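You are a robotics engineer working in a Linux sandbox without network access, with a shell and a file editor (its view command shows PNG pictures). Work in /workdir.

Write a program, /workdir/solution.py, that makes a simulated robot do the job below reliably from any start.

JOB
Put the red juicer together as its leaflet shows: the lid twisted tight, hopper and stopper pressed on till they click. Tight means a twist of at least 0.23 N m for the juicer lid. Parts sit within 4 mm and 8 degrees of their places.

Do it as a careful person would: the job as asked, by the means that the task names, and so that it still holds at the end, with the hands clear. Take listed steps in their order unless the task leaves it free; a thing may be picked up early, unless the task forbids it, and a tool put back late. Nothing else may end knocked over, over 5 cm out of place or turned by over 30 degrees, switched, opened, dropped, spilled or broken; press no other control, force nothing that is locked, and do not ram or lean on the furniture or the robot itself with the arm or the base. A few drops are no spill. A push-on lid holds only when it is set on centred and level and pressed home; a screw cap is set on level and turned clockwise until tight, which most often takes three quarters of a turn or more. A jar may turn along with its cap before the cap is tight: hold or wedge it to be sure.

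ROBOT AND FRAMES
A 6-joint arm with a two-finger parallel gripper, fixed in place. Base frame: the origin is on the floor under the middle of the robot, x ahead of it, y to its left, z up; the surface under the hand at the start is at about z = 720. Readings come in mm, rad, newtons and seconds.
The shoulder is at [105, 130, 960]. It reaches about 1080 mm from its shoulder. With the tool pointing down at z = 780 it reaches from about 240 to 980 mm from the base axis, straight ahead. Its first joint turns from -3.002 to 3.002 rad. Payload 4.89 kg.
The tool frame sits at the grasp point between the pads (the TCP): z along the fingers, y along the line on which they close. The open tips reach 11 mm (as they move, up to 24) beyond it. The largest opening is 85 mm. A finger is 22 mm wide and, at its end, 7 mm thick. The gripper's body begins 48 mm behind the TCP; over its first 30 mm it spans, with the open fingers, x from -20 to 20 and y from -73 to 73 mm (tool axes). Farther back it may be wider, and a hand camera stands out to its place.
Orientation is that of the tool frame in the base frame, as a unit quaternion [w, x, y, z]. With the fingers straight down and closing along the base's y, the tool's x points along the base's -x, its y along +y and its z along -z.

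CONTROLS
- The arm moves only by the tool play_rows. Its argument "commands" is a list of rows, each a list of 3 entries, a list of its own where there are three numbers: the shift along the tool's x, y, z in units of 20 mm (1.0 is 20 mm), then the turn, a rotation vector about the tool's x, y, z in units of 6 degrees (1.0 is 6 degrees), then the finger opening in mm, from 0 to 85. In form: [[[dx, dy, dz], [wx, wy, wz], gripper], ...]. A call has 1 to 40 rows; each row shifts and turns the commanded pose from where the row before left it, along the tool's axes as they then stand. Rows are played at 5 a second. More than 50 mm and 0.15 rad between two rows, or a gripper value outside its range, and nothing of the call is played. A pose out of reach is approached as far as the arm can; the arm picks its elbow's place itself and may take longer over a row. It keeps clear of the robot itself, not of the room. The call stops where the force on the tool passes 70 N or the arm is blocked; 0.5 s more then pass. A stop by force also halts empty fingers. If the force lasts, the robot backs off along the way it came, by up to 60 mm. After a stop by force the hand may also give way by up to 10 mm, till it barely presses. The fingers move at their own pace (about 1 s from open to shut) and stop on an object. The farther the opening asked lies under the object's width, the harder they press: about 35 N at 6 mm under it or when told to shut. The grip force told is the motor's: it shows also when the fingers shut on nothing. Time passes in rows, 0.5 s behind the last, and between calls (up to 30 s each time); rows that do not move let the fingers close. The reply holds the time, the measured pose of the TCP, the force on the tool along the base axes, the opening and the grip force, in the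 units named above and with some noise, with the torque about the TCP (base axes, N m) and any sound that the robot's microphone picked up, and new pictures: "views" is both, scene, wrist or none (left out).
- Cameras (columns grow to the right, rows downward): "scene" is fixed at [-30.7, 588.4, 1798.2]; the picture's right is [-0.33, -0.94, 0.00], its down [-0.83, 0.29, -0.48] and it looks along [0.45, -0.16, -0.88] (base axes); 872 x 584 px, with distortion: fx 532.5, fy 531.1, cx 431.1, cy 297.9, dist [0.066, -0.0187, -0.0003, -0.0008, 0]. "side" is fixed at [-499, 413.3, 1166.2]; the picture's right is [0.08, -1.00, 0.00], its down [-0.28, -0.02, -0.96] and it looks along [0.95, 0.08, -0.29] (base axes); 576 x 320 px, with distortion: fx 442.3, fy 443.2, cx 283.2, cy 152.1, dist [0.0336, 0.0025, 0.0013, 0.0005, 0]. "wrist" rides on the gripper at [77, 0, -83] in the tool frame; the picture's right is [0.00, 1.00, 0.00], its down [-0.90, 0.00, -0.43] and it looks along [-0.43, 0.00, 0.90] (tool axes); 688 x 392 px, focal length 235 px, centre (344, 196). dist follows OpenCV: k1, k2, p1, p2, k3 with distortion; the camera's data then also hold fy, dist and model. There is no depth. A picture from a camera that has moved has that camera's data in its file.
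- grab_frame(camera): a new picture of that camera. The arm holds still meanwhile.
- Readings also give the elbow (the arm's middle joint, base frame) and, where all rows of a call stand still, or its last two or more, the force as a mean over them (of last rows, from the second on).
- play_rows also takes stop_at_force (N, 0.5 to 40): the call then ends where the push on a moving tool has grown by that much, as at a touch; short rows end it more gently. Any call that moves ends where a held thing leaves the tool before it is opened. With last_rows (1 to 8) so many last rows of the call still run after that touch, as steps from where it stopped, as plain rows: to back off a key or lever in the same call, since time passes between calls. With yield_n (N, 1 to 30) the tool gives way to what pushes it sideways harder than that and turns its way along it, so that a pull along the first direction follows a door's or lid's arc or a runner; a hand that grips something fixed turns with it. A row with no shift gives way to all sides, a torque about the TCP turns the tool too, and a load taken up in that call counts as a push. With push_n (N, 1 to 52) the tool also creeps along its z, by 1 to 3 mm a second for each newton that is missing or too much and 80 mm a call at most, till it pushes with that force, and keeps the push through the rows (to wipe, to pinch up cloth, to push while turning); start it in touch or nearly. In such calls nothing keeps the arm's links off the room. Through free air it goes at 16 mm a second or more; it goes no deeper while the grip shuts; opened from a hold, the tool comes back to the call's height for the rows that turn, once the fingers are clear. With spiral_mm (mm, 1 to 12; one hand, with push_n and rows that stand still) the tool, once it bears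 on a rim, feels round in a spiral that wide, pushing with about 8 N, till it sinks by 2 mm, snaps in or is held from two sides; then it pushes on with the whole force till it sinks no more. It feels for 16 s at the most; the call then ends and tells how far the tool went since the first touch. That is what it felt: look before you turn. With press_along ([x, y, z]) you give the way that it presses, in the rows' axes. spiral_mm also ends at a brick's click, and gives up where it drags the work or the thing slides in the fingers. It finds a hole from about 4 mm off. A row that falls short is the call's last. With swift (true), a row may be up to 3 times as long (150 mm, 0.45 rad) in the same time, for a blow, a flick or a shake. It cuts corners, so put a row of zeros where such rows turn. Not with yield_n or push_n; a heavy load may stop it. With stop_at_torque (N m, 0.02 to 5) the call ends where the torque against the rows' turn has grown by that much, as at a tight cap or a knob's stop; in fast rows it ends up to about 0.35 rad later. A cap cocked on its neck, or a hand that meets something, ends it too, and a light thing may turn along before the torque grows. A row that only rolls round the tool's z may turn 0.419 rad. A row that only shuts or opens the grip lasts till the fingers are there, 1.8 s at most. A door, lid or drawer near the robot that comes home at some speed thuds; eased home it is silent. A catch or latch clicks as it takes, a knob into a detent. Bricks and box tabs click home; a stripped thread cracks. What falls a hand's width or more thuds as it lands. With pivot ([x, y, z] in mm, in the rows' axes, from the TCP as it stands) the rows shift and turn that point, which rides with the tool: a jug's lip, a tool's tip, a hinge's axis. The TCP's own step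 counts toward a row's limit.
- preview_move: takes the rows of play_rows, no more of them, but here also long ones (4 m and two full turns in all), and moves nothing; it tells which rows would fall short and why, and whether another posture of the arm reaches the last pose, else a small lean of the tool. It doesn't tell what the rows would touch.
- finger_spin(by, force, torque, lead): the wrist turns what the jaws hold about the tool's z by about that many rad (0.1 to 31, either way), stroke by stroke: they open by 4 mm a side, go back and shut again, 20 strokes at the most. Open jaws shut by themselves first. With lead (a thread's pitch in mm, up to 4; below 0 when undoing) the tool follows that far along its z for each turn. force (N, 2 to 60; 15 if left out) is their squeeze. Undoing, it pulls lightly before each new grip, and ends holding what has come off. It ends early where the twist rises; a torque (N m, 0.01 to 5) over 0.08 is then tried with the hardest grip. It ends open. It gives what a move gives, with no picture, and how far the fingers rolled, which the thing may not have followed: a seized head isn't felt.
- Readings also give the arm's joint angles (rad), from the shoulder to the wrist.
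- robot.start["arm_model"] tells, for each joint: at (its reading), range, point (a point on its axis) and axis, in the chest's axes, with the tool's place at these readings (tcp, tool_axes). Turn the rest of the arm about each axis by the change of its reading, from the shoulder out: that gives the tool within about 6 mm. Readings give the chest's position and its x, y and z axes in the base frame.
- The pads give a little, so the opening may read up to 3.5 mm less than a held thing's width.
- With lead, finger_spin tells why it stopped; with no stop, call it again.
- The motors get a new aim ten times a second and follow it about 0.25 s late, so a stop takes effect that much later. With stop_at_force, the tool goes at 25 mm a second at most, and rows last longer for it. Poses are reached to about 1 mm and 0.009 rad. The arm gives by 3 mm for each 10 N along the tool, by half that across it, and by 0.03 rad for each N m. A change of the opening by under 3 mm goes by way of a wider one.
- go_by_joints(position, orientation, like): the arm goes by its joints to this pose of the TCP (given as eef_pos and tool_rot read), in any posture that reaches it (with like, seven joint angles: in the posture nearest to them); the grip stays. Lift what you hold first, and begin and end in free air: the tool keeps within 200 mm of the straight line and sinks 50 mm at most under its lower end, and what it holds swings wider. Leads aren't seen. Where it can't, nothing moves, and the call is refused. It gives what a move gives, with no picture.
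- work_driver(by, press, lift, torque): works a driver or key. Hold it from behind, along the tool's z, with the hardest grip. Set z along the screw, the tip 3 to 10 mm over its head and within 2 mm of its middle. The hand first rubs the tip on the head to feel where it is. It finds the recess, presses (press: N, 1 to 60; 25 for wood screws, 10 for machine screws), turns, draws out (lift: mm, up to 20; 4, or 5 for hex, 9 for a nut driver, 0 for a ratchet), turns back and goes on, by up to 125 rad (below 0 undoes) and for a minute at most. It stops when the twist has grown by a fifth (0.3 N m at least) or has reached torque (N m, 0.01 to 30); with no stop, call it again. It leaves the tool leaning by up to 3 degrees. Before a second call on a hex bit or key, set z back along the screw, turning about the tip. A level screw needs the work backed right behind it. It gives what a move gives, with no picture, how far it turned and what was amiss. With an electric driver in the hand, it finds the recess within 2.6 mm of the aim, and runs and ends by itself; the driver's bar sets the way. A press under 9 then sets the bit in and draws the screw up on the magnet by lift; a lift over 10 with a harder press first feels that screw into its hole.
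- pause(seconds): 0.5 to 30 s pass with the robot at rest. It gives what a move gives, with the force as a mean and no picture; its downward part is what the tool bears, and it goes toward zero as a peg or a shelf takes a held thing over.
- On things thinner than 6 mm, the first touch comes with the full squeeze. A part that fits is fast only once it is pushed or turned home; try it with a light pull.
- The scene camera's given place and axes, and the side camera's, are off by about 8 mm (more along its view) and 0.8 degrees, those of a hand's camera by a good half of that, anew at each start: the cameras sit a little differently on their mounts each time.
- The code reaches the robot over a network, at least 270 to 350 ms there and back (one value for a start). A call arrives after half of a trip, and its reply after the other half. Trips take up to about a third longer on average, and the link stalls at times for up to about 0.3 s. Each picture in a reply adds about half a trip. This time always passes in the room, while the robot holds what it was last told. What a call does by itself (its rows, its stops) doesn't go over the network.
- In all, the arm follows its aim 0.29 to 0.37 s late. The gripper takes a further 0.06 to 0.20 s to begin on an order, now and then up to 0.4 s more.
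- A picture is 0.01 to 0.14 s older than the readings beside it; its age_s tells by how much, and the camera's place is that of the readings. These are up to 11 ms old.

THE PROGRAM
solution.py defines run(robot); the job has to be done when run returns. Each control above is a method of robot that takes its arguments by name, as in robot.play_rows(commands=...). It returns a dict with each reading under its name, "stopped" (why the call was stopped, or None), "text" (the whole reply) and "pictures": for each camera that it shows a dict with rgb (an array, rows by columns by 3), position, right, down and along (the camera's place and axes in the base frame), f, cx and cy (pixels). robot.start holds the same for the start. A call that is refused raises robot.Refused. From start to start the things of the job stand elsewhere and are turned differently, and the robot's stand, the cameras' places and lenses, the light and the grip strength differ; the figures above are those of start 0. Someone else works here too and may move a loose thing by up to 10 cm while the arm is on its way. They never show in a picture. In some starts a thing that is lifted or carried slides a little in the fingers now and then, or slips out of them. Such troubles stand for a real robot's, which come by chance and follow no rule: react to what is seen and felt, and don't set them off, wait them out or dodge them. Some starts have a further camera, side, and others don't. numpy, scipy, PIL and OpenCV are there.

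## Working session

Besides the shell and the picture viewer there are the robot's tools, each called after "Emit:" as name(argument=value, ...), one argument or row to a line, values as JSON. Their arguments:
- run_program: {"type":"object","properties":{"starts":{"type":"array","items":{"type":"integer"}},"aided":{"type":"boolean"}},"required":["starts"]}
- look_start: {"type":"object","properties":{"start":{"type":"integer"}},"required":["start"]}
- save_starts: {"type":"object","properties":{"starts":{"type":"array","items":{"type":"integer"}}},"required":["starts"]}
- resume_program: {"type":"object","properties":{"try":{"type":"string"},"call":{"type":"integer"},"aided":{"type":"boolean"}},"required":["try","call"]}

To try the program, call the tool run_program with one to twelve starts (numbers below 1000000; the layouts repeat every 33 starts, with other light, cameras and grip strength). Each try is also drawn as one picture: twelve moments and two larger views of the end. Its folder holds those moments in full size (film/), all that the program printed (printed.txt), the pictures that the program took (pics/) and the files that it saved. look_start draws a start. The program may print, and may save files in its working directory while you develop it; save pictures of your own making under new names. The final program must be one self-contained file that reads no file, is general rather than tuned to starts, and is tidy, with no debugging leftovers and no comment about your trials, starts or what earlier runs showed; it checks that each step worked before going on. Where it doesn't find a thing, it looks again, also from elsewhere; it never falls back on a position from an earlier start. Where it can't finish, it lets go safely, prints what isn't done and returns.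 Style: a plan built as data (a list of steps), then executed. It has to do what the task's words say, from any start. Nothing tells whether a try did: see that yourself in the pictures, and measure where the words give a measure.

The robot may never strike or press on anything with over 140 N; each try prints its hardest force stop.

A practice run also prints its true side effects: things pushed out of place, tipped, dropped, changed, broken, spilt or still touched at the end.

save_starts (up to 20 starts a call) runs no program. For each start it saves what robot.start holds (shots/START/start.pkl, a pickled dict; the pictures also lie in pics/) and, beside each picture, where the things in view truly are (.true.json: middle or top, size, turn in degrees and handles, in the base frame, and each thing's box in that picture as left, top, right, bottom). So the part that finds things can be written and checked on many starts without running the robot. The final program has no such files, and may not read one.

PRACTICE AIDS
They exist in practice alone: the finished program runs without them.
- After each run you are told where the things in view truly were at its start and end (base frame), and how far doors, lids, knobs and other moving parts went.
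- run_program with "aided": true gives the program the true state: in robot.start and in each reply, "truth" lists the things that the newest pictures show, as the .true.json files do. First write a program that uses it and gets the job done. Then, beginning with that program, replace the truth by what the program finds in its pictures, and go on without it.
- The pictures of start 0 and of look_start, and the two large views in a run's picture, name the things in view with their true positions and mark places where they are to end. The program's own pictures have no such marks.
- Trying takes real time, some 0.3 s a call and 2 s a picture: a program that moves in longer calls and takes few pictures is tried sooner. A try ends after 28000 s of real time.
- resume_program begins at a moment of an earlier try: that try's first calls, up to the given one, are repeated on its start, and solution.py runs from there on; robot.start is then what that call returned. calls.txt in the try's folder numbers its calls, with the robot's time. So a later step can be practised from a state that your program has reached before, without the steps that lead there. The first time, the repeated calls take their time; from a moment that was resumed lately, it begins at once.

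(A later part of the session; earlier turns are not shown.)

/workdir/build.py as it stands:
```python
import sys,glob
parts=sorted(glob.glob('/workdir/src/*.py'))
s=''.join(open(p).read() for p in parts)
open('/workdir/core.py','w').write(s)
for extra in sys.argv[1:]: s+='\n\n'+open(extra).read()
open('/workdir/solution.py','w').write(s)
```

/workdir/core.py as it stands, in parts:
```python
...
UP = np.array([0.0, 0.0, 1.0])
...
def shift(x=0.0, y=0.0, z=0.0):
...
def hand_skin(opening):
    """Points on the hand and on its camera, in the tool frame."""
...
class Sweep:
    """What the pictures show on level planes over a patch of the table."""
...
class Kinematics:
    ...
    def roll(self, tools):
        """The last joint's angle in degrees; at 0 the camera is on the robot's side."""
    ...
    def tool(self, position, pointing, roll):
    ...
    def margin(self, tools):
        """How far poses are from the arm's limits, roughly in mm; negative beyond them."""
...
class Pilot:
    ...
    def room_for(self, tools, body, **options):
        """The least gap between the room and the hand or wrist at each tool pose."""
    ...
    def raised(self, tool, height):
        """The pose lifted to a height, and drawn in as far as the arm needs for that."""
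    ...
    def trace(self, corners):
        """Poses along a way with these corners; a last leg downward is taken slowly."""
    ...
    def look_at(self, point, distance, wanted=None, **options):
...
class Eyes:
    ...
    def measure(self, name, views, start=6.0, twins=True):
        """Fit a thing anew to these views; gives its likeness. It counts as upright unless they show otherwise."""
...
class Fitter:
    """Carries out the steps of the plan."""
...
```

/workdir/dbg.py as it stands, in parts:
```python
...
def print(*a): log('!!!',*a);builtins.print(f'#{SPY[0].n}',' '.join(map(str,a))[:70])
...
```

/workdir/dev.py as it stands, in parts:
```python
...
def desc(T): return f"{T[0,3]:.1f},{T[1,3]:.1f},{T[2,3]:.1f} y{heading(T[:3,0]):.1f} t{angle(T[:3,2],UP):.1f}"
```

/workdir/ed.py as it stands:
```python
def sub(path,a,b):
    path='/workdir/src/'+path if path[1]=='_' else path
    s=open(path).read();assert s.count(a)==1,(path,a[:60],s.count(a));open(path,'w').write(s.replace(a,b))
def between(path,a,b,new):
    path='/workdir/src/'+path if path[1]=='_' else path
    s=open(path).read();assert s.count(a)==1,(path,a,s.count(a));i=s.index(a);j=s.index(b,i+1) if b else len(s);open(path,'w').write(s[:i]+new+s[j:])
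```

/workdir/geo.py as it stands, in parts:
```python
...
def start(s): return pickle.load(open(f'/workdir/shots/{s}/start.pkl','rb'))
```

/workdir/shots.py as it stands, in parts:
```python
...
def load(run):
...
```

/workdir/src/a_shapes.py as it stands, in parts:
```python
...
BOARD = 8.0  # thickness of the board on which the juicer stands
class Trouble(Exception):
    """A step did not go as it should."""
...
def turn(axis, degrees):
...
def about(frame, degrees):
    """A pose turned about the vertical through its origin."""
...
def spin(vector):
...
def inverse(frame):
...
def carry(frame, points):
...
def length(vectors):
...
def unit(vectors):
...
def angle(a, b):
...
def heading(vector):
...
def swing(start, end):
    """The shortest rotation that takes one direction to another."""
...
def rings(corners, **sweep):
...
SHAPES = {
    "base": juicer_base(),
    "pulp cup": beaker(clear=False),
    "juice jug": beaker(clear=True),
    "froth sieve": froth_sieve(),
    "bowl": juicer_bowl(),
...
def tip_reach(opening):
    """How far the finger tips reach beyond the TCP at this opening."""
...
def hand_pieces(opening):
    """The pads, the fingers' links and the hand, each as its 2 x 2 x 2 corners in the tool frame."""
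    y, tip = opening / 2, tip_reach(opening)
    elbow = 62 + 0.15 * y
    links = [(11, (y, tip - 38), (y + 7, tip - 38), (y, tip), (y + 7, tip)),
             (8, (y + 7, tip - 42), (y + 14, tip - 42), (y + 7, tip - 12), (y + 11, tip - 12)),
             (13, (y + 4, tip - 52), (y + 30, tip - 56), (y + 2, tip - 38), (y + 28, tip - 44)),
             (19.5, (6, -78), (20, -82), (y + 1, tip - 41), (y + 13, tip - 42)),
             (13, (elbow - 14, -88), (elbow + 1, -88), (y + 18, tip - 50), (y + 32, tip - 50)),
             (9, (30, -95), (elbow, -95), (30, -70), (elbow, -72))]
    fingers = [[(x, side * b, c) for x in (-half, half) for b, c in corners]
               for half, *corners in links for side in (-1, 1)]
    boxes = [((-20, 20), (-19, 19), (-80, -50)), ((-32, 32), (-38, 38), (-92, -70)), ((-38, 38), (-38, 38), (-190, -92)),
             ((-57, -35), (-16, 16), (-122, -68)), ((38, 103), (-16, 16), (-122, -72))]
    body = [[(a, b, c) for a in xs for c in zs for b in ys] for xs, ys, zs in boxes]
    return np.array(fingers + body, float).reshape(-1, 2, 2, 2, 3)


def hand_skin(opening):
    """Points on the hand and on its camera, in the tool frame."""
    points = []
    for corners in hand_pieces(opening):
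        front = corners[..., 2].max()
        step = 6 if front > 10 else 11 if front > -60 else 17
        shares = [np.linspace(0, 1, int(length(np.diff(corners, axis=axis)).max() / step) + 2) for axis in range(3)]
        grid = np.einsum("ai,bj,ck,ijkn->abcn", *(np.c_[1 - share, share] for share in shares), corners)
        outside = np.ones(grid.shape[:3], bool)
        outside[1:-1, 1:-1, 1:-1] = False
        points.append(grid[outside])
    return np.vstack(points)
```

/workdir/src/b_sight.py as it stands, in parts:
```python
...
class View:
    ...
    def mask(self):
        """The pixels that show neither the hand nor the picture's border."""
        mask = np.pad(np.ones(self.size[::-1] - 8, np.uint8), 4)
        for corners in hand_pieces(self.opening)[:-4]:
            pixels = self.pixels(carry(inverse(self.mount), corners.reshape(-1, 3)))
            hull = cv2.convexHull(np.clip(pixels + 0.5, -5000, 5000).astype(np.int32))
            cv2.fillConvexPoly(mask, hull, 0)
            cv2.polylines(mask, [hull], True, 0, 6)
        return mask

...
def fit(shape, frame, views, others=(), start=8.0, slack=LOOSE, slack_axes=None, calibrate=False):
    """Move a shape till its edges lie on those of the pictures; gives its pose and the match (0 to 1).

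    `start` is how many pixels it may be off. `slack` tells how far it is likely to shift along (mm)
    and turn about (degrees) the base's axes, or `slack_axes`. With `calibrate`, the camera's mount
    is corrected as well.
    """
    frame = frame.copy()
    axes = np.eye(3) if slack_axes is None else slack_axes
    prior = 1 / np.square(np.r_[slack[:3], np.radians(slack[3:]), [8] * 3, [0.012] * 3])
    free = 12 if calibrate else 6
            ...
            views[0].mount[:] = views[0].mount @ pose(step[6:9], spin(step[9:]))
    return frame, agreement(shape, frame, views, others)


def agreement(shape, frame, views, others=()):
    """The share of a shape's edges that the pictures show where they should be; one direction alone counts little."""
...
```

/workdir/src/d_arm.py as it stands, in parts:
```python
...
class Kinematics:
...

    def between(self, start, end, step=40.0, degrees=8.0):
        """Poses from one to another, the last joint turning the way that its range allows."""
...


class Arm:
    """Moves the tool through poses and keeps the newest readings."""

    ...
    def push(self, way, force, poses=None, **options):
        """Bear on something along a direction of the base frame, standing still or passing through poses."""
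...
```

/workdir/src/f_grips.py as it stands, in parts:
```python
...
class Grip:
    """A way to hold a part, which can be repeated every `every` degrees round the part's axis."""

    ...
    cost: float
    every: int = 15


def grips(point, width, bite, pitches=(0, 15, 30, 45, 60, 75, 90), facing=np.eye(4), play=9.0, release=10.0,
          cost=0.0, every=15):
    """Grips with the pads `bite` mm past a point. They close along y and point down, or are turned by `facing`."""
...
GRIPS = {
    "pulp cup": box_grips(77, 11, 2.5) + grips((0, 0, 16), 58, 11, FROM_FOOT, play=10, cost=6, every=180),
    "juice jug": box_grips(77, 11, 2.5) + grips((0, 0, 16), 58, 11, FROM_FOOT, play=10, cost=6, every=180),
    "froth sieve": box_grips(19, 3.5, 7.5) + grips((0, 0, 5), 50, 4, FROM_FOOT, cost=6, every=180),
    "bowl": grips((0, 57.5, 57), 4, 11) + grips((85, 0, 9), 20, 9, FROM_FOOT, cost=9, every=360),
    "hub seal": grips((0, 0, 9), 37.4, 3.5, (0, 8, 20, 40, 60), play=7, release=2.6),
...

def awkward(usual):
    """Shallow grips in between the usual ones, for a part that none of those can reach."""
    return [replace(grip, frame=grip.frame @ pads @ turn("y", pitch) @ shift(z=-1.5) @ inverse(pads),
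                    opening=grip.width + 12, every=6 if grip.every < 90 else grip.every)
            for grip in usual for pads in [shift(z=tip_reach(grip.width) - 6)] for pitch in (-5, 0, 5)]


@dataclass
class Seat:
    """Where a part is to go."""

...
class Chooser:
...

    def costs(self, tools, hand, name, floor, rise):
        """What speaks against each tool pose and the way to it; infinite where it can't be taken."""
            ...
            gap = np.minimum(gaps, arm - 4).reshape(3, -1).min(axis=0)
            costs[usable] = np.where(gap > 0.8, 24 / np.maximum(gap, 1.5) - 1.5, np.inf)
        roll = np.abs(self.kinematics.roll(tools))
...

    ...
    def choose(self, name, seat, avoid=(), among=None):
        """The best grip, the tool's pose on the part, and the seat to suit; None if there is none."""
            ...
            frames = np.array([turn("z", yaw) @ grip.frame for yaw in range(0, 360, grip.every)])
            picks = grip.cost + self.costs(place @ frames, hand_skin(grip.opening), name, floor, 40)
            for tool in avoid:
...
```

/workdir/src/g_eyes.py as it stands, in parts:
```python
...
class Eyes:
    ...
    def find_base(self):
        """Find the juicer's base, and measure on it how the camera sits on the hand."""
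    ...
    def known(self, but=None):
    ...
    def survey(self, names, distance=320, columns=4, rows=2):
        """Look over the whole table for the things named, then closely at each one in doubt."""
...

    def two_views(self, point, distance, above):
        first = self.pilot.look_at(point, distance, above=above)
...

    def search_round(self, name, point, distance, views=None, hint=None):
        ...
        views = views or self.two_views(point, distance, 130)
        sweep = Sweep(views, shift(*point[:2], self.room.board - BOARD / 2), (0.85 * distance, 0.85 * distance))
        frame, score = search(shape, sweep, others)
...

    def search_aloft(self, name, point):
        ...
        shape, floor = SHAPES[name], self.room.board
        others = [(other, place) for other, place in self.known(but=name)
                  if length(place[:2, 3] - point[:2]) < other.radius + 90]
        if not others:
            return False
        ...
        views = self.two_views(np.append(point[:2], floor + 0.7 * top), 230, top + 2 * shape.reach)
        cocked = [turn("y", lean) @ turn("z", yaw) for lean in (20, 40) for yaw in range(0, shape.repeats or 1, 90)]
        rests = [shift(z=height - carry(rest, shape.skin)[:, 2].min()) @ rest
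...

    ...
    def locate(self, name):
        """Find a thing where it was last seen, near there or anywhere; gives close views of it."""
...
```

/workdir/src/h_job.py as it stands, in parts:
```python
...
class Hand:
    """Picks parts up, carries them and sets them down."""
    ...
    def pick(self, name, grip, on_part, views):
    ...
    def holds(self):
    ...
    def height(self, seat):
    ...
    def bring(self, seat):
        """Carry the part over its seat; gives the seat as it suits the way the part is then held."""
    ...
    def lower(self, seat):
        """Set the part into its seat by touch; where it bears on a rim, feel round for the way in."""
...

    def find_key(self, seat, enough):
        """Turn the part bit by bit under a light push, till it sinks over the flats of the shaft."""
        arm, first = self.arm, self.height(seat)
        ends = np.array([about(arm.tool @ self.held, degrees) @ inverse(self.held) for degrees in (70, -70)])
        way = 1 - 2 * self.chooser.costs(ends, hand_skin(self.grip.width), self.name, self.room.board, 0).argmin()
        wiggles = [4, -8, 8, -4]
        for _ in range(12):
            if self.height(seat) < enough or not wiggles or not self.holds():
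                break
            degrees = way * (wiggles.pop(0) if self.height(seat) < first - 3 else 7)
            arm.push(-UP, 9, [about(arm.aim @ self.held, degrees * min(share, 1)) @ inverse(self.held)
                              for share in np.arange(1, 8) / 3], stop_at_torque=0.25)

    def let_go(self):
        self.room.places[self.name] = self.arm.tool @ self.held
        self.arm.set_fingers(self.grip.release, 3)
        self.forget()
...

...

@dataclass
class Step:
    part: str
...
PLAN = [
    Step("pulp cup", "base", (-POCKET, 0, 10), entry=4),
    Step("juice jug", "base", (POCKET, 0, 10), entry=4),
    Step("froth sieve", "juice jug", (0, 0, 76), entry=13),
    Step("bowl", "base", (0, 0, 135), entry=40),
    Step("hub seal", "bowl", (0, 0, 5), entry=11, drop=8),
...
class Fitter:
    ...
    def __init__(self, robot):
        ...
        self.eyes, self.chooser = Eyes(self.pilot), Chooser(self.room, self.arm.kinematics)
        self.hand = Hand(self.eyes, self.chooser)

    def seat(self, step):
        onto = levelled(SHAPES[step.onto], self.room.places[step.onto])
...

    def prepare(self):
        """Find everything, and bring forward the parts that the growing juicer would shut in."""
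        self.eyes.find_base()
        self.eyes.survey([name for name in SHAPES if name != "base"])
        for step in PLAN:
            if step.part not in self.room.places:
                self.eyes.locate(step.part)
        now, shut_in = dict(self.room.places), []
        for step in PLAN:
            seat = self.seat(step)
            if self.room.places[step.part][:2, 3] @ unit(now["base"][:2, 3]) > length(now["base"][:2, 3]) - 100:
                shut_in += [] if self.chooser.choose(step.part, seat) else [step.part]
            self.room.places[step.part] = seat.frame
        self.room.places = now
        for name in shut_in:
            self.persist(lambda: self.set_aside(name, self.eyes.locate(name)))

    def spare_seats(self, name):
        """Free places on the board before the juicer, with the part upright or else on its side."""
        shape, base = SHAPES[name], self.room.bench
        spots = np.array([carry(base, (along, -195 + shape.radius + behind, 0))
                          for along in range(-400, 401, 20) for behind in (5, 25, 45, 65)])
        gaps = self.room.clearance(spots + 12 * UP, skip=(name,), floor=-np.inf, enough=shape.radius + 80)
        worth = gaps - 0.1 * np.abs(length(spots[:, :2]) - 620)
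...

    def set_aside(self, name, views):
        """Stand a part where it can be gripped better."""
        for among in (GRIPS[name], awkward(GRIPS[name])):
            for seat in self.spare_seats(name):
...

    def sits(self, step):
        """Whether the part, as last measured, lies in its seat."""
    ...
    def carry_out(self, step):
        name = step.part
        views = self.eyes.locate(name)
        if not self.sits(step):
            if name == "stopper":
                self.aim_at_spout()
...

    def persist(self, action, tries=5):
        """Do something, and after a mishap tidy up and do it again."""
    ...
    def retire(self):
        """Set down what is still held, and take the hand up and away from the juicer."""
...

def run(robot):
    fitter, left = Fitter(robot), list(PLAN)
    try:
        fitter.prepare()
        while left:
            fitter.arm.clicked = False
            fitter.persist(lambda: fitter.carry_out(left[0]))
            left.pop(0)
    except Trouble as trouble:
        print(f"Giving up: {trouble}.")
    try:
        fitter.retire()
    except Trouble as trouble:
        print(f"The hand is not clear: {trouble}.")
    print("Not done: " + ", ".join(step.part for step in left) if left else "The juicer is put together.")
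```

```bash
cd /workdir; awk '/===== juice jug/{f=1} /===== froth/{f=0} f' runs/015_start49/log.txt | grep -v -E '^  #[0-9]+ play[0-9]+P? +(stop6 )?\[[^ ]*F\[-?[0-2]\.[0-9],-?[0-2]\.[0-9],-?[0-2]\.[0-9]\] w[0-9.]+$' | cut -c1-170; echo; awk '/===== pulp/{f=1} /===== juice/{f=0} f' runs/015_start59/log.txt | head -34 | cut -c1-150; grep -E 'search_(round|aloft)' runs/015_start{49,50,51,52,59}/log.txt | cut -c10-120
```

```text
===== juice jug
measure juice jug 738.3,582.0,726.3 y117 t8.4 0.73
pick juice jug w2.5 pitch15 roll4
measure juice jug 738.3,581.9,726.2 y117 t8.5 0.74
inhand [2.2,-1.7,-2.5]r[0.1,-1.1,1.1] at 741.4,583.1,758.6 y118 t8.2 0.58
inhand [1.9,-1.2,-1.7]r[0.0,-1.5,2.3] at 618.3,498.8,759.0 y136 t0.3 0.59
lower 617.6,496.6,738.1 y135 t0.0 drop 0.0
  #43 play2P stop5 [642.1,463.6,835.4]F[1.1,-0.2,0.4] w2.5 stopped in row 2: FORCE
inhand [1.3,0.4,-1.5]r[0.8,-1.4,1.5] at 617.5,494.9,742.9 y134 t0.8 0.6
  #44 play8 push10 spir4 [642.5,466.6,830.7]F[-0.8,-2.2,6.7]T[-0.16,0.18,0.03] w2.5 the tool went since the first touch: [0.1, 3.2, -4.5]
  #45 play2P  [642.7,466.8,830.7]F[0.5,-1.4,6.5]T[-0.14,0.18,0.05] w2.5
inhand [1.0,7.1,0.1]r[6.3,-1.0,1.7] at 609.7,492.3,740.8 y137 t7.2 0.64
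lowered [2.5,8.7,2.6]r[7.2,-0.8,2.1]
  #47 play1 stop12 [633.7,458.7,869.2]F[-0.2,0.1,-0.8] w12.5
measure juice jug 609.9,490.8,741.6 y135 t7.0 0.73
SITS juice jug False [-1.5 -4.2  3.2] tilt 7.0 yaw -179.6 click False
!!! the juice jug does not sit in its place
  #50 play1 stop12 [643.1,513.5,922.1]F[-0.1,0.5,0.7] w84.6
===== juice jug
measure juice jug 609.9,490.9,742.1 y135 t6.8 0.74
SITS juice jug False [-1.7 -4.3  3.6] tilt 6.8 yaw -179.4 click False
pick juice jug w58 pitch0 roll-103
measure juice jug 610.1,490.9,742.0 y135 t6.8 0.76
inhand [1.5,-0.3,-2.8]r[0.0,-0.4,0.2] at 610.9,490.2,776.7 y135 t6.7 0.7
inhand [2.3,0.0,-3.3]r[0.0,-0.6,0.3] at 618.0,496.3,756.8 y-45 t0.2 0.47
lower 617.6,496.6,738.1 y-45 t0.0 drop 0.0
  #60 play2P stop5 [617.6,497.2,826.5]F[-0.1,0.4,1.0] w58.2 stopped in row 2: FORCE
inhand [2.3,0.2,-3.2]r[0.0,-0.9,0.4] at 618.4,496.4,738.1 y-45 t0.2 0.51
lowered [0.8,0.4,-0.0]r[-0.1,-0.1,-0.1]
  #62 play1 stop12 [617.1,496.1,870.3]F[0.8,0.1,-0.5] w67.8
measure juice jug 618.1,497.2,738.3 y-45 t0.0 0.71
SITS juice jug True [-0.1  0.8  0.1] tilt 0.0 yaw -0.2 click False

===== pulp cup
  #18 play32P  [746.9,77.6,862.5]F[0.0,0.9,0.4] w85.2
  #19 play15P  [765.4,75.7,862.9]F[-0.3,0.0,0.7] w85.2
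measure pulp cup 755.4,70.9,727.5 y90 t0.0 0.64
pick pulp cup w58 pitch0 roll-95
  #20 play32P  [756.0,70.4,859.6]F[-0.2,0.3,0.3] w78.3
measure pulp cup 755.3,70.9,727.7 y90 t0.0 0.62
  #21 play1 stop6 [754.9,73.3,823.8]F[0.5,0.0,0.0] w78.3
  #22 play2P stop6 [755.0,70.4,813.4]F[0.3,-0.2,0.3] w78.3
  #23 play4  [755.2,70.4,813.7]F[0.2,-0.1,-0.5] w57.8
  #24 play3P  [755.7,70.6,846.8]F[-0.6,-0.3,-1.0] w57.8
inhand [-0.3,0.8,-0.0]r[0.5,0.4,-0.1] at 755.5,70.5,761.6 y90 t0.2 0.61
  #25 play35P  [509.7,426.5,1005.5]F[-0.1,0.5,0.1] w0.0 heard: thud stopped in row 24: the held thing left the tool
!!! the arm was stopped on its way (stopped in row 24: the held thing left the tool; the commanded pose is now the measured one)
  #26 play1 stop12 [509.3,426.4,1050.3]F[-0.1,1.8,1.1] w0.0
  #27 play7P  [442.8,424.1,926.8]F[-0.7,-0.3,0.1] w85.3
  #28 play19P  [526.5,488.9,925.8]F[-0.1,0.1,0.5] w85.3
search_round pulp cup [510. 427. 728.] 320 True 525.5,311.1,776.9 y143 t90.1
===== pulp cup
  #29 play13P  [504.6,286.0,862.4]F[-0.4,-0.8,0.5] w85.3
  #30 play15P  [489.4,276.6,863.2]F[0.2,-0.2,-0.2] w85.3
measure pulp cup 526.4,309.1,774.7 y145 t89.1 0.6
pick pulp cup w58 pitch60 roll-49
  #31 play19P  [474.2,217.8,824.1]F[0.0,-0.2,-0.3] w78.6
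measure pulp cup 526.2,309.6,775.7 y144 t89.5 0.59
  #32 play1 stop6 [478.5,237.9,789.4]F[-0.7,0.6,0.4] w78.6
  #33 play2P stop6 [477.3,245.0,782.8]F[0.2,0.7,0.6] w78.6
  #34 play4  [477.4,244.9,782.9]F[-0.4,0.4,-0.1] w63.0
  #35 play3  [477.3,244.9,782.9]F[0.9,0.1,-1.2] w78.0
!!! the fingers missed the pulp cup
  #36 play1 stop12 [475.1,221.1,818.2]F[-0.6,-0.2,-0.1] w78.0
===== pulp cup
  #37 play7P  [493.9,262.7,865.3]F[-0.1,0.6,-0.9] w85.2
  #38 play15P  [508.6,272.1,864.6]F[0.8,-0.9,-0.5] w85.2
start49/log.txt:search_round lid [358. 622. 728.] 320 True 307.8,636.7,726.8 y2 t0.3
start50/log.txt:search_round pulp cup [518. 504. 728.] 320 False None
start50/log.txt:search_aloft pulp cup [518. 504. 728.] True 587.2,399.0,743.2 y155 t10.3
start50/log.txt:search_round pulp cup [588. 399. 728.] 320 True 567.9,372.9,736.3 y137 t14.9
start50/log.txt:search_round hopper [736. 406. 728.] 320 True 775.0,353.1,727.0 y-0 t0.3
start50/log.txt:search_round pusher [463. 380. 728.] 320 True 462.4,376.1,728.7 y0 t0.2
start51/log.txt:search_round lid [284. 478. 728.] 320 True 282.7,480.2,727.7 y-4 t0.3
start52/log.txt:search_round strainer [558. 319. 728.] 320 True 589.1,196.3,728.1 y1 t0.4
start52/log.txt:search_round auger [375. 369. 728.] 320 True 351.9,361.5,719.7 y1 t0.7
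start52/log.txt:search_round lid [258. 482. 728.] 320 True 245.4,469.6,724.5 y3 t4.6
start52/log.txt:search_round lid [344. 498. 728.] 320 True 296.9,459.7,727.5 y-1 t6.7
start59/log.txt:search_round wiper frame [100. 805. 751.] 200 True 102.9,802.2,725.1 y0 t7.0
start59/log.txt:search_round pulp cup [510. 427. 728.] 320 True 525.5,311.1,776.9 y143 t90.1
start59/log.txt:search_round stopper [574. 315. 728.] 320 True 581.3,224.7,726.4 y-0 t4.8
```

```bash
cd /workdir; tail -8 runs/015_start65/log.txt | cut -c1-200; cat > t19.py <<'EOF'
import shots,sys,time
from dev import *
run='015_start65'
S,ALL,view,mount,places=shots.load(run)
class R: start=pickle.load(open(f'shots/32/start.pkl','rb'))
f=Fitter(R);f.room.places=dict(places);f.room.bench=places['base'];K=f.arm.kinematics;P=f.pilot
T=ALL[max(ALL)][1]@shift(z=-45);E=K.tool(np.array([450,0,728+380.]),-UP,0)
print(desc(T),T[:3,2],K.roll(T),K.margin(T))
body=hand_skin(85)[::2]
for h in (0,850,950,1050,1150,1240):
    c=[T,P.raised(T,h),P.raised(E,h),E] if h else [T,E]
    tools=np.array([T,*P.trace(c)]);print(h,np.round(K.margin(tools)).astype(int).tolist(),P.room_for(tools,body).min())
EOF
python3 t19.py
```

```text
pick pusher w26 pitch45 roll162
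  #215 play25P  [189.5,554.8,778.0]F[0.3,-0.9,0.8] w44.7
measure pusher 227.6,672.1,746.1 y165 t94.6 0.6
!!! the pusher does not lie as it seemed to
  #216 play1 stop12 [172.7,524.9,806.2]F[-1.0,0.4,-0.1] w44.7
!!! Giving up: the pusher does not lie as it seemed to.
!!! The hand is not clear: there is no clear way for the hand.
!!! Not done: pusher, stopper
173.4,523.5,806.0 y91.8 t128.5 [ 0.35675511  0.69635845 -0.62274449] 161.40793950354725 15.180880416225733
0 [15, 23, 19, 3, -12, -26, -39, -51, -61, -69, -76, -81, -83, -84, -83, -79, -75, -68, -60, -51, -41, -30, -18, -5, 8, 22, 36, 51] 40.0
850 [15, 27, 29, 35, 19, 3, -12, -26, -39, -51, -61, -69, -76, -81, -83, -84, -83, -79, -75, -68, -60, -51, -41, -30, -18, -5, 8, 22, 36, 51] 40.0
950 [15, 29, 29, 29, 29, 35, 19, 3, -12, -26, -39, -51, -61, -69, -76, -81, -83, -84, -83, -79, -75, -68, -60, -51, -41, -30, -18, -5, 8, 22, 36, 51] 40.0
1050 [15, 29, 29, 29, 29, 29, 29, 29, 35, 19, 3, -12, -26, -39, -51, -61, -69, -76, -81, -83, -84, -83, -79, -75, -68, -60, -51, -41, -30, -18, -5, 8, 22, 36, 51] 40.0
1150 [15, 29, 29, 29, 29, 29, 29, 29, 29, 29, 35, 19, 3, -12, -26, -39, -51, -61, -69, -76, -81, -83, -84, -83, -79, -75, -68, -60, -51, -41, -30, -18, -5, 8, 22, 36, 51, 51, 51, 51] 40.0
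1240 [15, 29, 29, 29, 29, 29, 29, 29, 29, 29, 29, 29, 35, 19, 3, -12, -26, -39, -51, -61, -69, -76, -81, -83, -84, -83, -79, -75, -68, -60, -51, -41, -30, -18, -5, 8, 22, 36, 51, 51, 51, 51, 51, 51, 51] 40.0
```

```bash
cd /workdir; cat > /tmp/e.py <<'EOF'
from ed import *
# arcs
between('src/d_arm.py','    def between(self','class Arm:','''    def swept(self, degrees):
        """A turn about the arm's first joint."""
        return shift(*self.foot) @ turn("z", degrees) @ shift(*-self.foot)

    def between(self, start, end, step=40.0, degrees=8.0):
        """Poses from one to another: in a straight line if the arm can, or else round its first joint."""
        rolls, least = self.roll(np.array([start, end])), min(self.margin(start), self.margin(end), 0) - 5
        for arc in (0.0, heading(end[:3, 3] - self.foot) - heading(start[:3, 3] - self.foot)):
            last = self.swept(-arc) @ end
            turned = angle(start[:3, 2], last[:3, 2]) + abs(rolls[1] - rolls[0]) + abs(arc)
            count = int(max(length(end[:3, 3] - start[:3, 3]) / step, turned / degrees)) + 1
            tilt = cv2.Rodrigues(swing(start[:3, 2], last[:3, 2]))[0].ravel()
            poses = [self.swept(t * arc) @ self.tool(start[:3, 3] + t * (last - start)[:3, 3],
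                                                     spin(t * tilt) @ start[:3, 2], np.interp(t, (0, 1), rolls))
                     for t in np.arange(1, count + 1) / count]
            if self.margin(np.array(poses)).min() > least:
                break
        return poses


''')
# no drift about a round shape's own axis
sub('src/b_sight.py','''    frame = frame.copy()
    axes =''','''    first = frame
    axes =''')
sub('src/b_sight.py','''    return frame, agreement(shape, frame, views, others)


def agreement''','''    if not shape.repeats:  # its turn about its own axis can't be seen, and stays as it was
        frame[:3, :3] = swing(first[:3, 2], frame[:3, 2]) @ first[:3, :3]
    return frame, agreement(shape, frame, views, others)


def agreement''')
# round body
sub('src/a_shapes.py','''    boxes = [((-20, 20), (-19, 19), (-80, -50)), ((-32, 32), (-38, 38), (-92, -70)), ((-38, 38), (-38, 38), (-190, -92)),
             ((-57, -35), (-16, 16), (-122, -68)), ((38, 103), (-16, 16), (-122, -72))]''','''    boxes = [((-20, 20), (-19, 19), (-80, -50)), ((-32, 32), (-38, 38), (-92, -70)),
             ((-57, -35), (-16, 16), (-122, -68)), ((38, 103), (-16, 16), (-122, -72))]''')
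sub('src/a_shapes.py','''    points = []
    for corners in hand_pieces''','''    points = [rings([(40, z) for z in range(-190, -90, 16)], step=14)[:, :3]]
    for corners in hand_pieces''')
sub('src/b_sight.py','hand_pieces(self.opening)[:-4]','hand_pieces(self.opening)[:-3]')
# awkward grips
between('src/f_grips.py','def awkward(usual):','@dataclass\nclass Seat:','''def awkward(usual):
    """Shallow and slanting grips in between the usual ones, for a part that none of those can reach."""
    return [replace(grip, frame=grip.frame @ pads @ turn("xy", (slant, pitch)) @ shift(z=-1.5) @ inverse(pads),
                    opening=grip.width + 11, every=6 if grip.every < 90 else grip.every, cost=grip.cost + abs(slant),
                    gap=-1.0 if slant else grip.gap)
            for grip in usual for pads in [shift(z=tip_reach(grip.width) - 6)]
            for pitch in (-5, 0, 5) for slant in ((0, -12, 12) if grip.width < 30 else (0,))]


''')
sub('src/f_grips.py','''    every: int = 15


def grips''','''    every: int = 15
    gap: float = 0.8    # that the hand must keep from other things


def grips''')
sub('src/f_grips.py','def costs(self, tools, hand, name, floor, rise):','def costs(self, tools, hand, name, floor, rise, least_gap=Grip.gap):')
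sub('src/f_grips.py','np.where(gap > 0.8, 24 / np.maximum(gap, 1.5) - 1.5, np.inf)','np.where(gap > least_gap, 24 / np.maximum(gap, 1.5) - 1.5 - np.minimum(gap, 0), np.inf)')
sub('src/f_grips.py','name, floor, 40)','name, floor, 40, grip.gap)')
# after a fall
between('src/g_eyes.py','    def two_views(','        sweep = Sweep(views, shift(*point[:2], self.room.board - BOARD / 2)','''    def things_round(self, name, point):
        """The other things that stand round a point, and the height of the highest above the board."""
        others = [(other, place) for other, place in self.known(but=name)
                  if length(place[:2, 3] - point[:2]) < other.radius + 90]
        return others, max([0, *(carry(place, other.skin)[:, 2].max() - self.room.board for other, place in others)])

    def two_views(self, name, point, distance):
        """Views of a point, with the hand too high to meet a thing that may lie anywhere round it."""
        above = max(130, self.things_round(name, point)[1] + SHAPES[name].height + 50)
        first = self.pilot.look_at(point, distance, above=above)
        return [first, self.pilot.look_at(point, distance, unlike=[first], above=above)]

    def search_round(self, name, point, distance, views=None, hint=None):
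        """Search the table round a point, in the given views or in new ones; gives whether the thing was found."""
        shape, others = SHAPES[name], self.known(but=name)
        views = views or self.two_views(name, point, distance)
''')
between('src/g_eyes.py','        others = [(other, place) for other, place in self.known(but=name)\n                  if length(place[:2, 3] - point[:2]) < other.radius + 90]\n        if not others:','        cocked =','''        others, top = self.things_round(name, point)
        if not others:
            return False
        views = self.two_views(name, np.append(point[:2], floor + 0.7 * top), 230)
''')
# key
between('src/h_job.py','    def find_key(','    def let_go(','''    def find_key(self, seat, enough):
        """Turn the part bit by bit under a light push, till it sinks over the flats of the shaft."""
        arm, first, stops = self.arm, self.height(seat), 0
        ends = np.array([about(arm.tool @ self.held, degrees) @ inverse(self.held) for degrees in (70, -70)])
        way = 1 - 2 * self.chooser.costs(ends, hand_skin(self.grip.width), self.name, self.room.board, 0).argmin()
        for _ in range(12):
            if self.height(seat) < enough or stops > 3 or not self.holds():
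                break
            sinking = self.height(seat) < first - 3
            degrees = way * (3 if sinking else 7)
            arm.push(-UP, 9, [about(arm.aim @ self.held, degrees * min(share, 1)) @ inverse(self.held)
                              for share in np.arange(1, 8) / 3], stop_at_torque=0.2)
            if arm.stopped or sinking:  # it has caught the flats already
                way, stops = -way, stops + 1

''')
# staging, blockers, re-measuring what takes the part
between('src/h_job.py','    def prepare(self):','    def spare_seats(','''    def prepare(self):
        """Find everything, and note the parts that the growing juicer would shut in."""
        self.eyes.find_base()
        self.eyes.survey([name for name in SHAPES if name != "base"])
        for step in PLAN:
            if step.part not in self.room.places:
                self.eyes.locate(step.part)

    def clear_ahead(self):
        """Bring forward the loose parts that the growing juicer would shut in."""
        now, shut_in = dict(self.room.places), []
        base = now["base"][:2, 3]
        for step in self.left:
            seat, place = self.seat(step), now.get(step.part)
            if step != self.left[0] and place is not None and place[:2, 3] @ unit(base) > length(base) - 100:
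                shut_in += [] if self.chooser.choose(step.part, seat) else [step.part]
            self.room.places[step.part] = seat.frame
        self.room.places = now
        for name in shut_in:
            if self.way_aside(name):
                self.set_aside(name)

''')
between('src/h_job.py','    def set_aside(','    def sits(','''    def way_aside(self, name):
        """A grip and a free place that suit each other; None if there are none."""
        choices = (self.chooser.choose(name, seat, self.hand.failed, among)
                   for among in (GRIPS[name], awkward(GRIPS[name])) for seat in self.spare_seats(name))
        return next(filter(None, choices), None)

    def set_aside(self, name):
        """Stand a part where it can be gripped better, or else a loose part that is in the way of that."""
        views = self.eyes.locate(name)
        if choice := self.way_aside(name):
            return self.move(name, choice, views, choice[2])
        places = self.room.places
        for other in [step.part for step in self.left if step.part != name and step.part in places]:
            if length(places[other][:2, 3] - places[name][:2, 3]) < 220:
                place = places.pop(other)
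                helps = self.way_aside(name)
                places[other] = place
                if helps and self.way_aside(other):
                    return self.set_aside(other)
        raise Trouble(f"the {name} can't be gripped where it lies")

    def move(self, name, choice, views, seat):
        grip, on_part, suited = choice
        self.hand.pick(name, grip, on_part, views)
        self.hand.lower(self.hand.bring(replace(seat, frame=suited.frame)))
        self.hand.let_go()

''')
EOF
PYTHONPATH=. python3 /tmp/e.py; sed -n '/    def sits/,/    def nearest_seat/p' src/h_job.py | head -5
```

```text
    def sits(self, step):
        """Whether the part, as last measured, lies in its seat."""
        shape, seat = SHAPES[step.part], self.seat(step)
        error = inverse(seat.frame) @ self.room.places[step.part]
        off = carry(error, shape.middle) - shape.middle
```

```bash
cd /workdir; cat > /tmp/e.py <<'EOF'
from ed import *
between('src/h_job.py','    def prepare(self):','    def spare_seats(','''    def prepare(self):
        """Find everything, and note the parts that the growing juicer would shut in."""
        self.eyes.find_base()
        self.eyes.survey([name for name in SHAPES if name != "base"])
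        for step in PLAN:
            if step.part not in self.room.places:
                self.eyes.locate(step.part)
        now = dict(self.room.places)
        base = now["base"][:2, 3]
        for step in PLAN:
            seat = self.seat(step)
            if now[step.part][:2, 3] @ unit(base) > length(base) - 100 and not self.chooser.choose(step.part, seat):
                self.shut_in.append(step.part)
            self.room.places[step.part] = seat.frame
        self.room.places = now

    def clear_ahead(self):
        """Bring those parts forward, as soon as they can be gripped."""
        for name in list(self.shut_in):
            if name not in self.room.places or self.way_aside(name):
                self.set_aside(name, self.eyes.locate(name))

''')
sub('src/h_job.py','''    def set_aside(self, name):
        """Stand a part where it can be gripped better, or else a loose part that is in the way of that."""
        views = self.eyes.locate(name)
''','''    def set_aside(self, name, views):
        """Stand a part where it can be gripped better, or else a loose part that is in the way of that."""
''')
sub('src/h_job.py','return self.set_aside(other)','return self.set_aside(other, self.eyes.locate(other))')
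sub('src/h_job.py','''        self.hand.pick(name, grip, on_part, views)
        self.hand.lower(self.hand.bring(replace(seat, frame=suited.frame)))
        self.hand.let_go()
''','''        self.hand.pick(name, grip, on_part, views)
        self.hand.lower(self.hand.bring(replace(seat, frame=suited.frame)))
        self.hand.let_go()
        self.shut_in = [other for other in self.shut_in if other != name]
''')
sub('src/h_job.py','''        self.hand = Hand(self.eyes, self.chooser)
''','''        self.hand = Hand(self.eyes, self.chooser)
        self.left, self.shut_in = list(PLAN), []
''')
sub('src/h_job.py','''        name = step.part
        views = self.eyes.locate(name)
''','''        name = step.part
        self.clear_ahead()
        views = self.eyes.locate(name)
''')
sub('src/h_job.py','def persist(self, action, tries=5)','def persist(self, action, tries=7)')
between('src/h_job.py','def run(robot):',None,'''def run(robot):
    fitter = Fitter(robot)
    left = fitter.left
    try:
        fitter.persist(fitter.prepare, tries=2)
        while left:
            fitter.arm.clicked = False
            fitter.persist(lambda: fitter.carry_out(left[0]))
            left.pop(0)
    except Trouble as trouble:
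        print(f"Giving up: {trouble}.")
    try:
        fitter.retire()
    except Trouble as trouble:
        print(f"The hand is not clear: {trouble}.")
    print("Not done: " + ", ".join(step.part for step in left) if left else "The juicer is put together.")
''')
EOF
PYTHONPATH=. python3 /tmp/e.py; python3 build.py dbg.py
cat > t20.py <<'EOF'
import shots,sys,glob
from dev import *
class R: start=pickle.load(open(f'shots/32/start.pkl','rb'))
rows={}
for run in ['015_start60','015_start49','015_start52','015_start55','015_start62','014_start7','014_start14']:
    S,ALL,view,mount,places=shots.load(run)
    M=[x for x in S if x[0]=='m']
    placed=[(a,b) for a,b in zip(M,M[1:]) if a[2]==b[2] and np.allclose(a[3],b[3]) and a[3][2,3]>735]
    for st in PLAN:
        mine=[(a,b) for a,b in placed if a[2]==st.part and length(a[3][:2,3]-places['base'][:2,3])<125]
        if not mine: continue
        a,b=mine[-1];f=Fitter(R);f.room.places=dict(a[4]+[(a[2],a[3])]);old=f.room.places[st.onto]
        sc=f.eyes.measure(st.onto,[view(a[1]),view(b[1])],twins=False);new=f.room.places[st.onto]
        m=SHAPES[st.onto].middle;d=carry(new,m)-carry(old,m)
        rows.setdefault(st.part,[]).append(f'{length(d[:2]):.1f},{d[2]:+.1f},t{angle(new[:3,2],UP):.0f} ({100*sc:.0f})')
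for k,v in rows.items(): print(k.ljust(12),' | '.join(v))
EOF
python3 t20.py
```

```text
pulp cup     0.4,+0.8,t1 (41) | 0.0,+0.0,t0 (24) | 0.0,+0.0,t0 (30) | 0.0,+0.0,t0 (28) | 0.0,+0.0,t0 (32) | 0.0,+0.0,t0 (35) | 0.0,+0.0,t0 (28)
juice jug    0.3,+0.2,t0 (56) | 0.9,+0.1,t0 (48) | 0.6,+0.2,t0 (46) | 0.5,+0.2,t0 (55) | 0.2,+0.5,t0 (47) | 0.6,-0.4,t0 (48) | 1.1,-0.4,t0 (49)
froth sieve  0.7,+2.2,t0 (65) | 1.2,+5.2,t0 (63) | 0.1,+4.5,t1 (59) | 1.0,+6.9,t0 (56) | 1.4,+6.5,t0 (62) | 1.0,+2.3,t1 (73) | 0.7,+7.0,t1 (67)
bowl         0.2,+0.3,t0 (49) | 0.5,-0.7,t0 (48) | 0.2,+0.1,t0 (40) | 0.8,-0.8,t0 (49) | 0.5,-0.7,t0 (46) | 1.2,-18.9,t0 (40) | 0.5,+0.3,t0 (44)
hub seal     0.1,+0.1,t0 (59) | 1.0,-0.2,t0 (53) | 0.2,-0.2,t0 (55) | 0.3,+0.0,t0 (50) | 0.3,+0.5,t0 (63) | 0.8,+0.2,t0 (58) | 0.1,-0.2,t0 (64)
wiper frame  0.9,+0.0,t0 (57) | 0.7,+0.3,t1 (54) | 0.2,-0.1,t0 (59) | 0.3,-0.0,t0 (52) | 0.5,+0.6,t0 (52) | 1.7,+0.8,t0 (54) | 0.3,-0.1,t0 (58)
strainer     0.5,+0.1,t0 (59) | 0.3,+0.4,t0 (60) | 0.1,+0.4,t0 (58) | 0.5,+0.9,t0 (61) | 0.6,+0.6,t0 (49) | 1.1,+0.3,t0 (53) | 0.3,+0.9,t0 (60)
auger        3.6,+0.2,t0 (62) | 0.8,-0.0,t1 (60) | 0.1,-0.1,t0 (58) | 0.6,+0.7,t0 (62) | 0.8,+0.9,t0 (56) | 1.2,-0.9,t0 (57) | 0.5,+0.8,t0 (61)
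lid          0.7,-0.5,t0 (48) | 1.1,-0.6,t0 (48) | 1.5,-4.5,t8 (60) | 3.8,+7.0,t6 (50) | 1.8,+0.2,t3 (57) | 1.4,+0.5,t0 (49)
hopper       0.1,-0.1,t0 (69) | 0.4,+0.3,t0 (68) | 0.2,+0.2,t0 (65) | 0.3,+0.6,t0 (68) | 0.5,-0.0,t0 (69) | 0.5,+0.5,t0 (71)
pusher       0.2,+0.3,t1 (68) | 0.3,+0.0,t0 (70) | 0.7,+0.3,t0 (72) | 0.4,+0.2,t0 (65) | 0.0,+0.2,t0 (64) | 0.3,+0.1,t0 (72)
stopper      1.8,-3.9,t4 (49) | 1.3,-2.6,t3 (55) | 0.4,-2.1,t2 (53) | 0.7,+1.3,t0 (45) | 0.6,+1.3,t0 (47) | 1.6,+1.7,t4 (49)
```

```bash
cd /workdir; ls; wc -l src/*.py dbg.py; cat build.py
```

```text
ba.py
build.py
collect.py
core.py
core_old.py
d24.pkl
d7.py
dbg.py
dev.py
ed.py
ex1.py
ex_close.py
ex_err.py
ex_job.py
fake.py
fit7.pkl
geo.py
lg.sh
log.txt
m2.py
pics
prof.py
runs
shots
shots.pkl
shots.py
show.py
solution.py
src
start0
t1.py
t10.py
t11.py
t12.py
t13.py
t14.py
t15.py
t16.py
t17.py
t18.py
t19.py
t2.py
t20.py
t3.py
t4.py
t5.py
t6.py
t7.py
t8.py
t9.py
tr.py
v
  333 src/a_shapes.py
  164 src/b_sight.py
  149 src/c_find.py
  172 src/d_arm.py
  157 src/e_room.py
  141 src/f_grips.py
  160 src/g_eyes.py
  402 src/h_job.py
   64 dbg.py
 1742 total
import sys,glob
parts=sorted(glob.glob('/workdir/src/*.py'))
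s=''.join(open(p).read() for p in parts)
open('/workdir/core.py','w').write(s)
for extra in sys.argv[1:]: s+='\n\n'+open(extra).read()
open('/workdir/solution.py','w').write(s)
```

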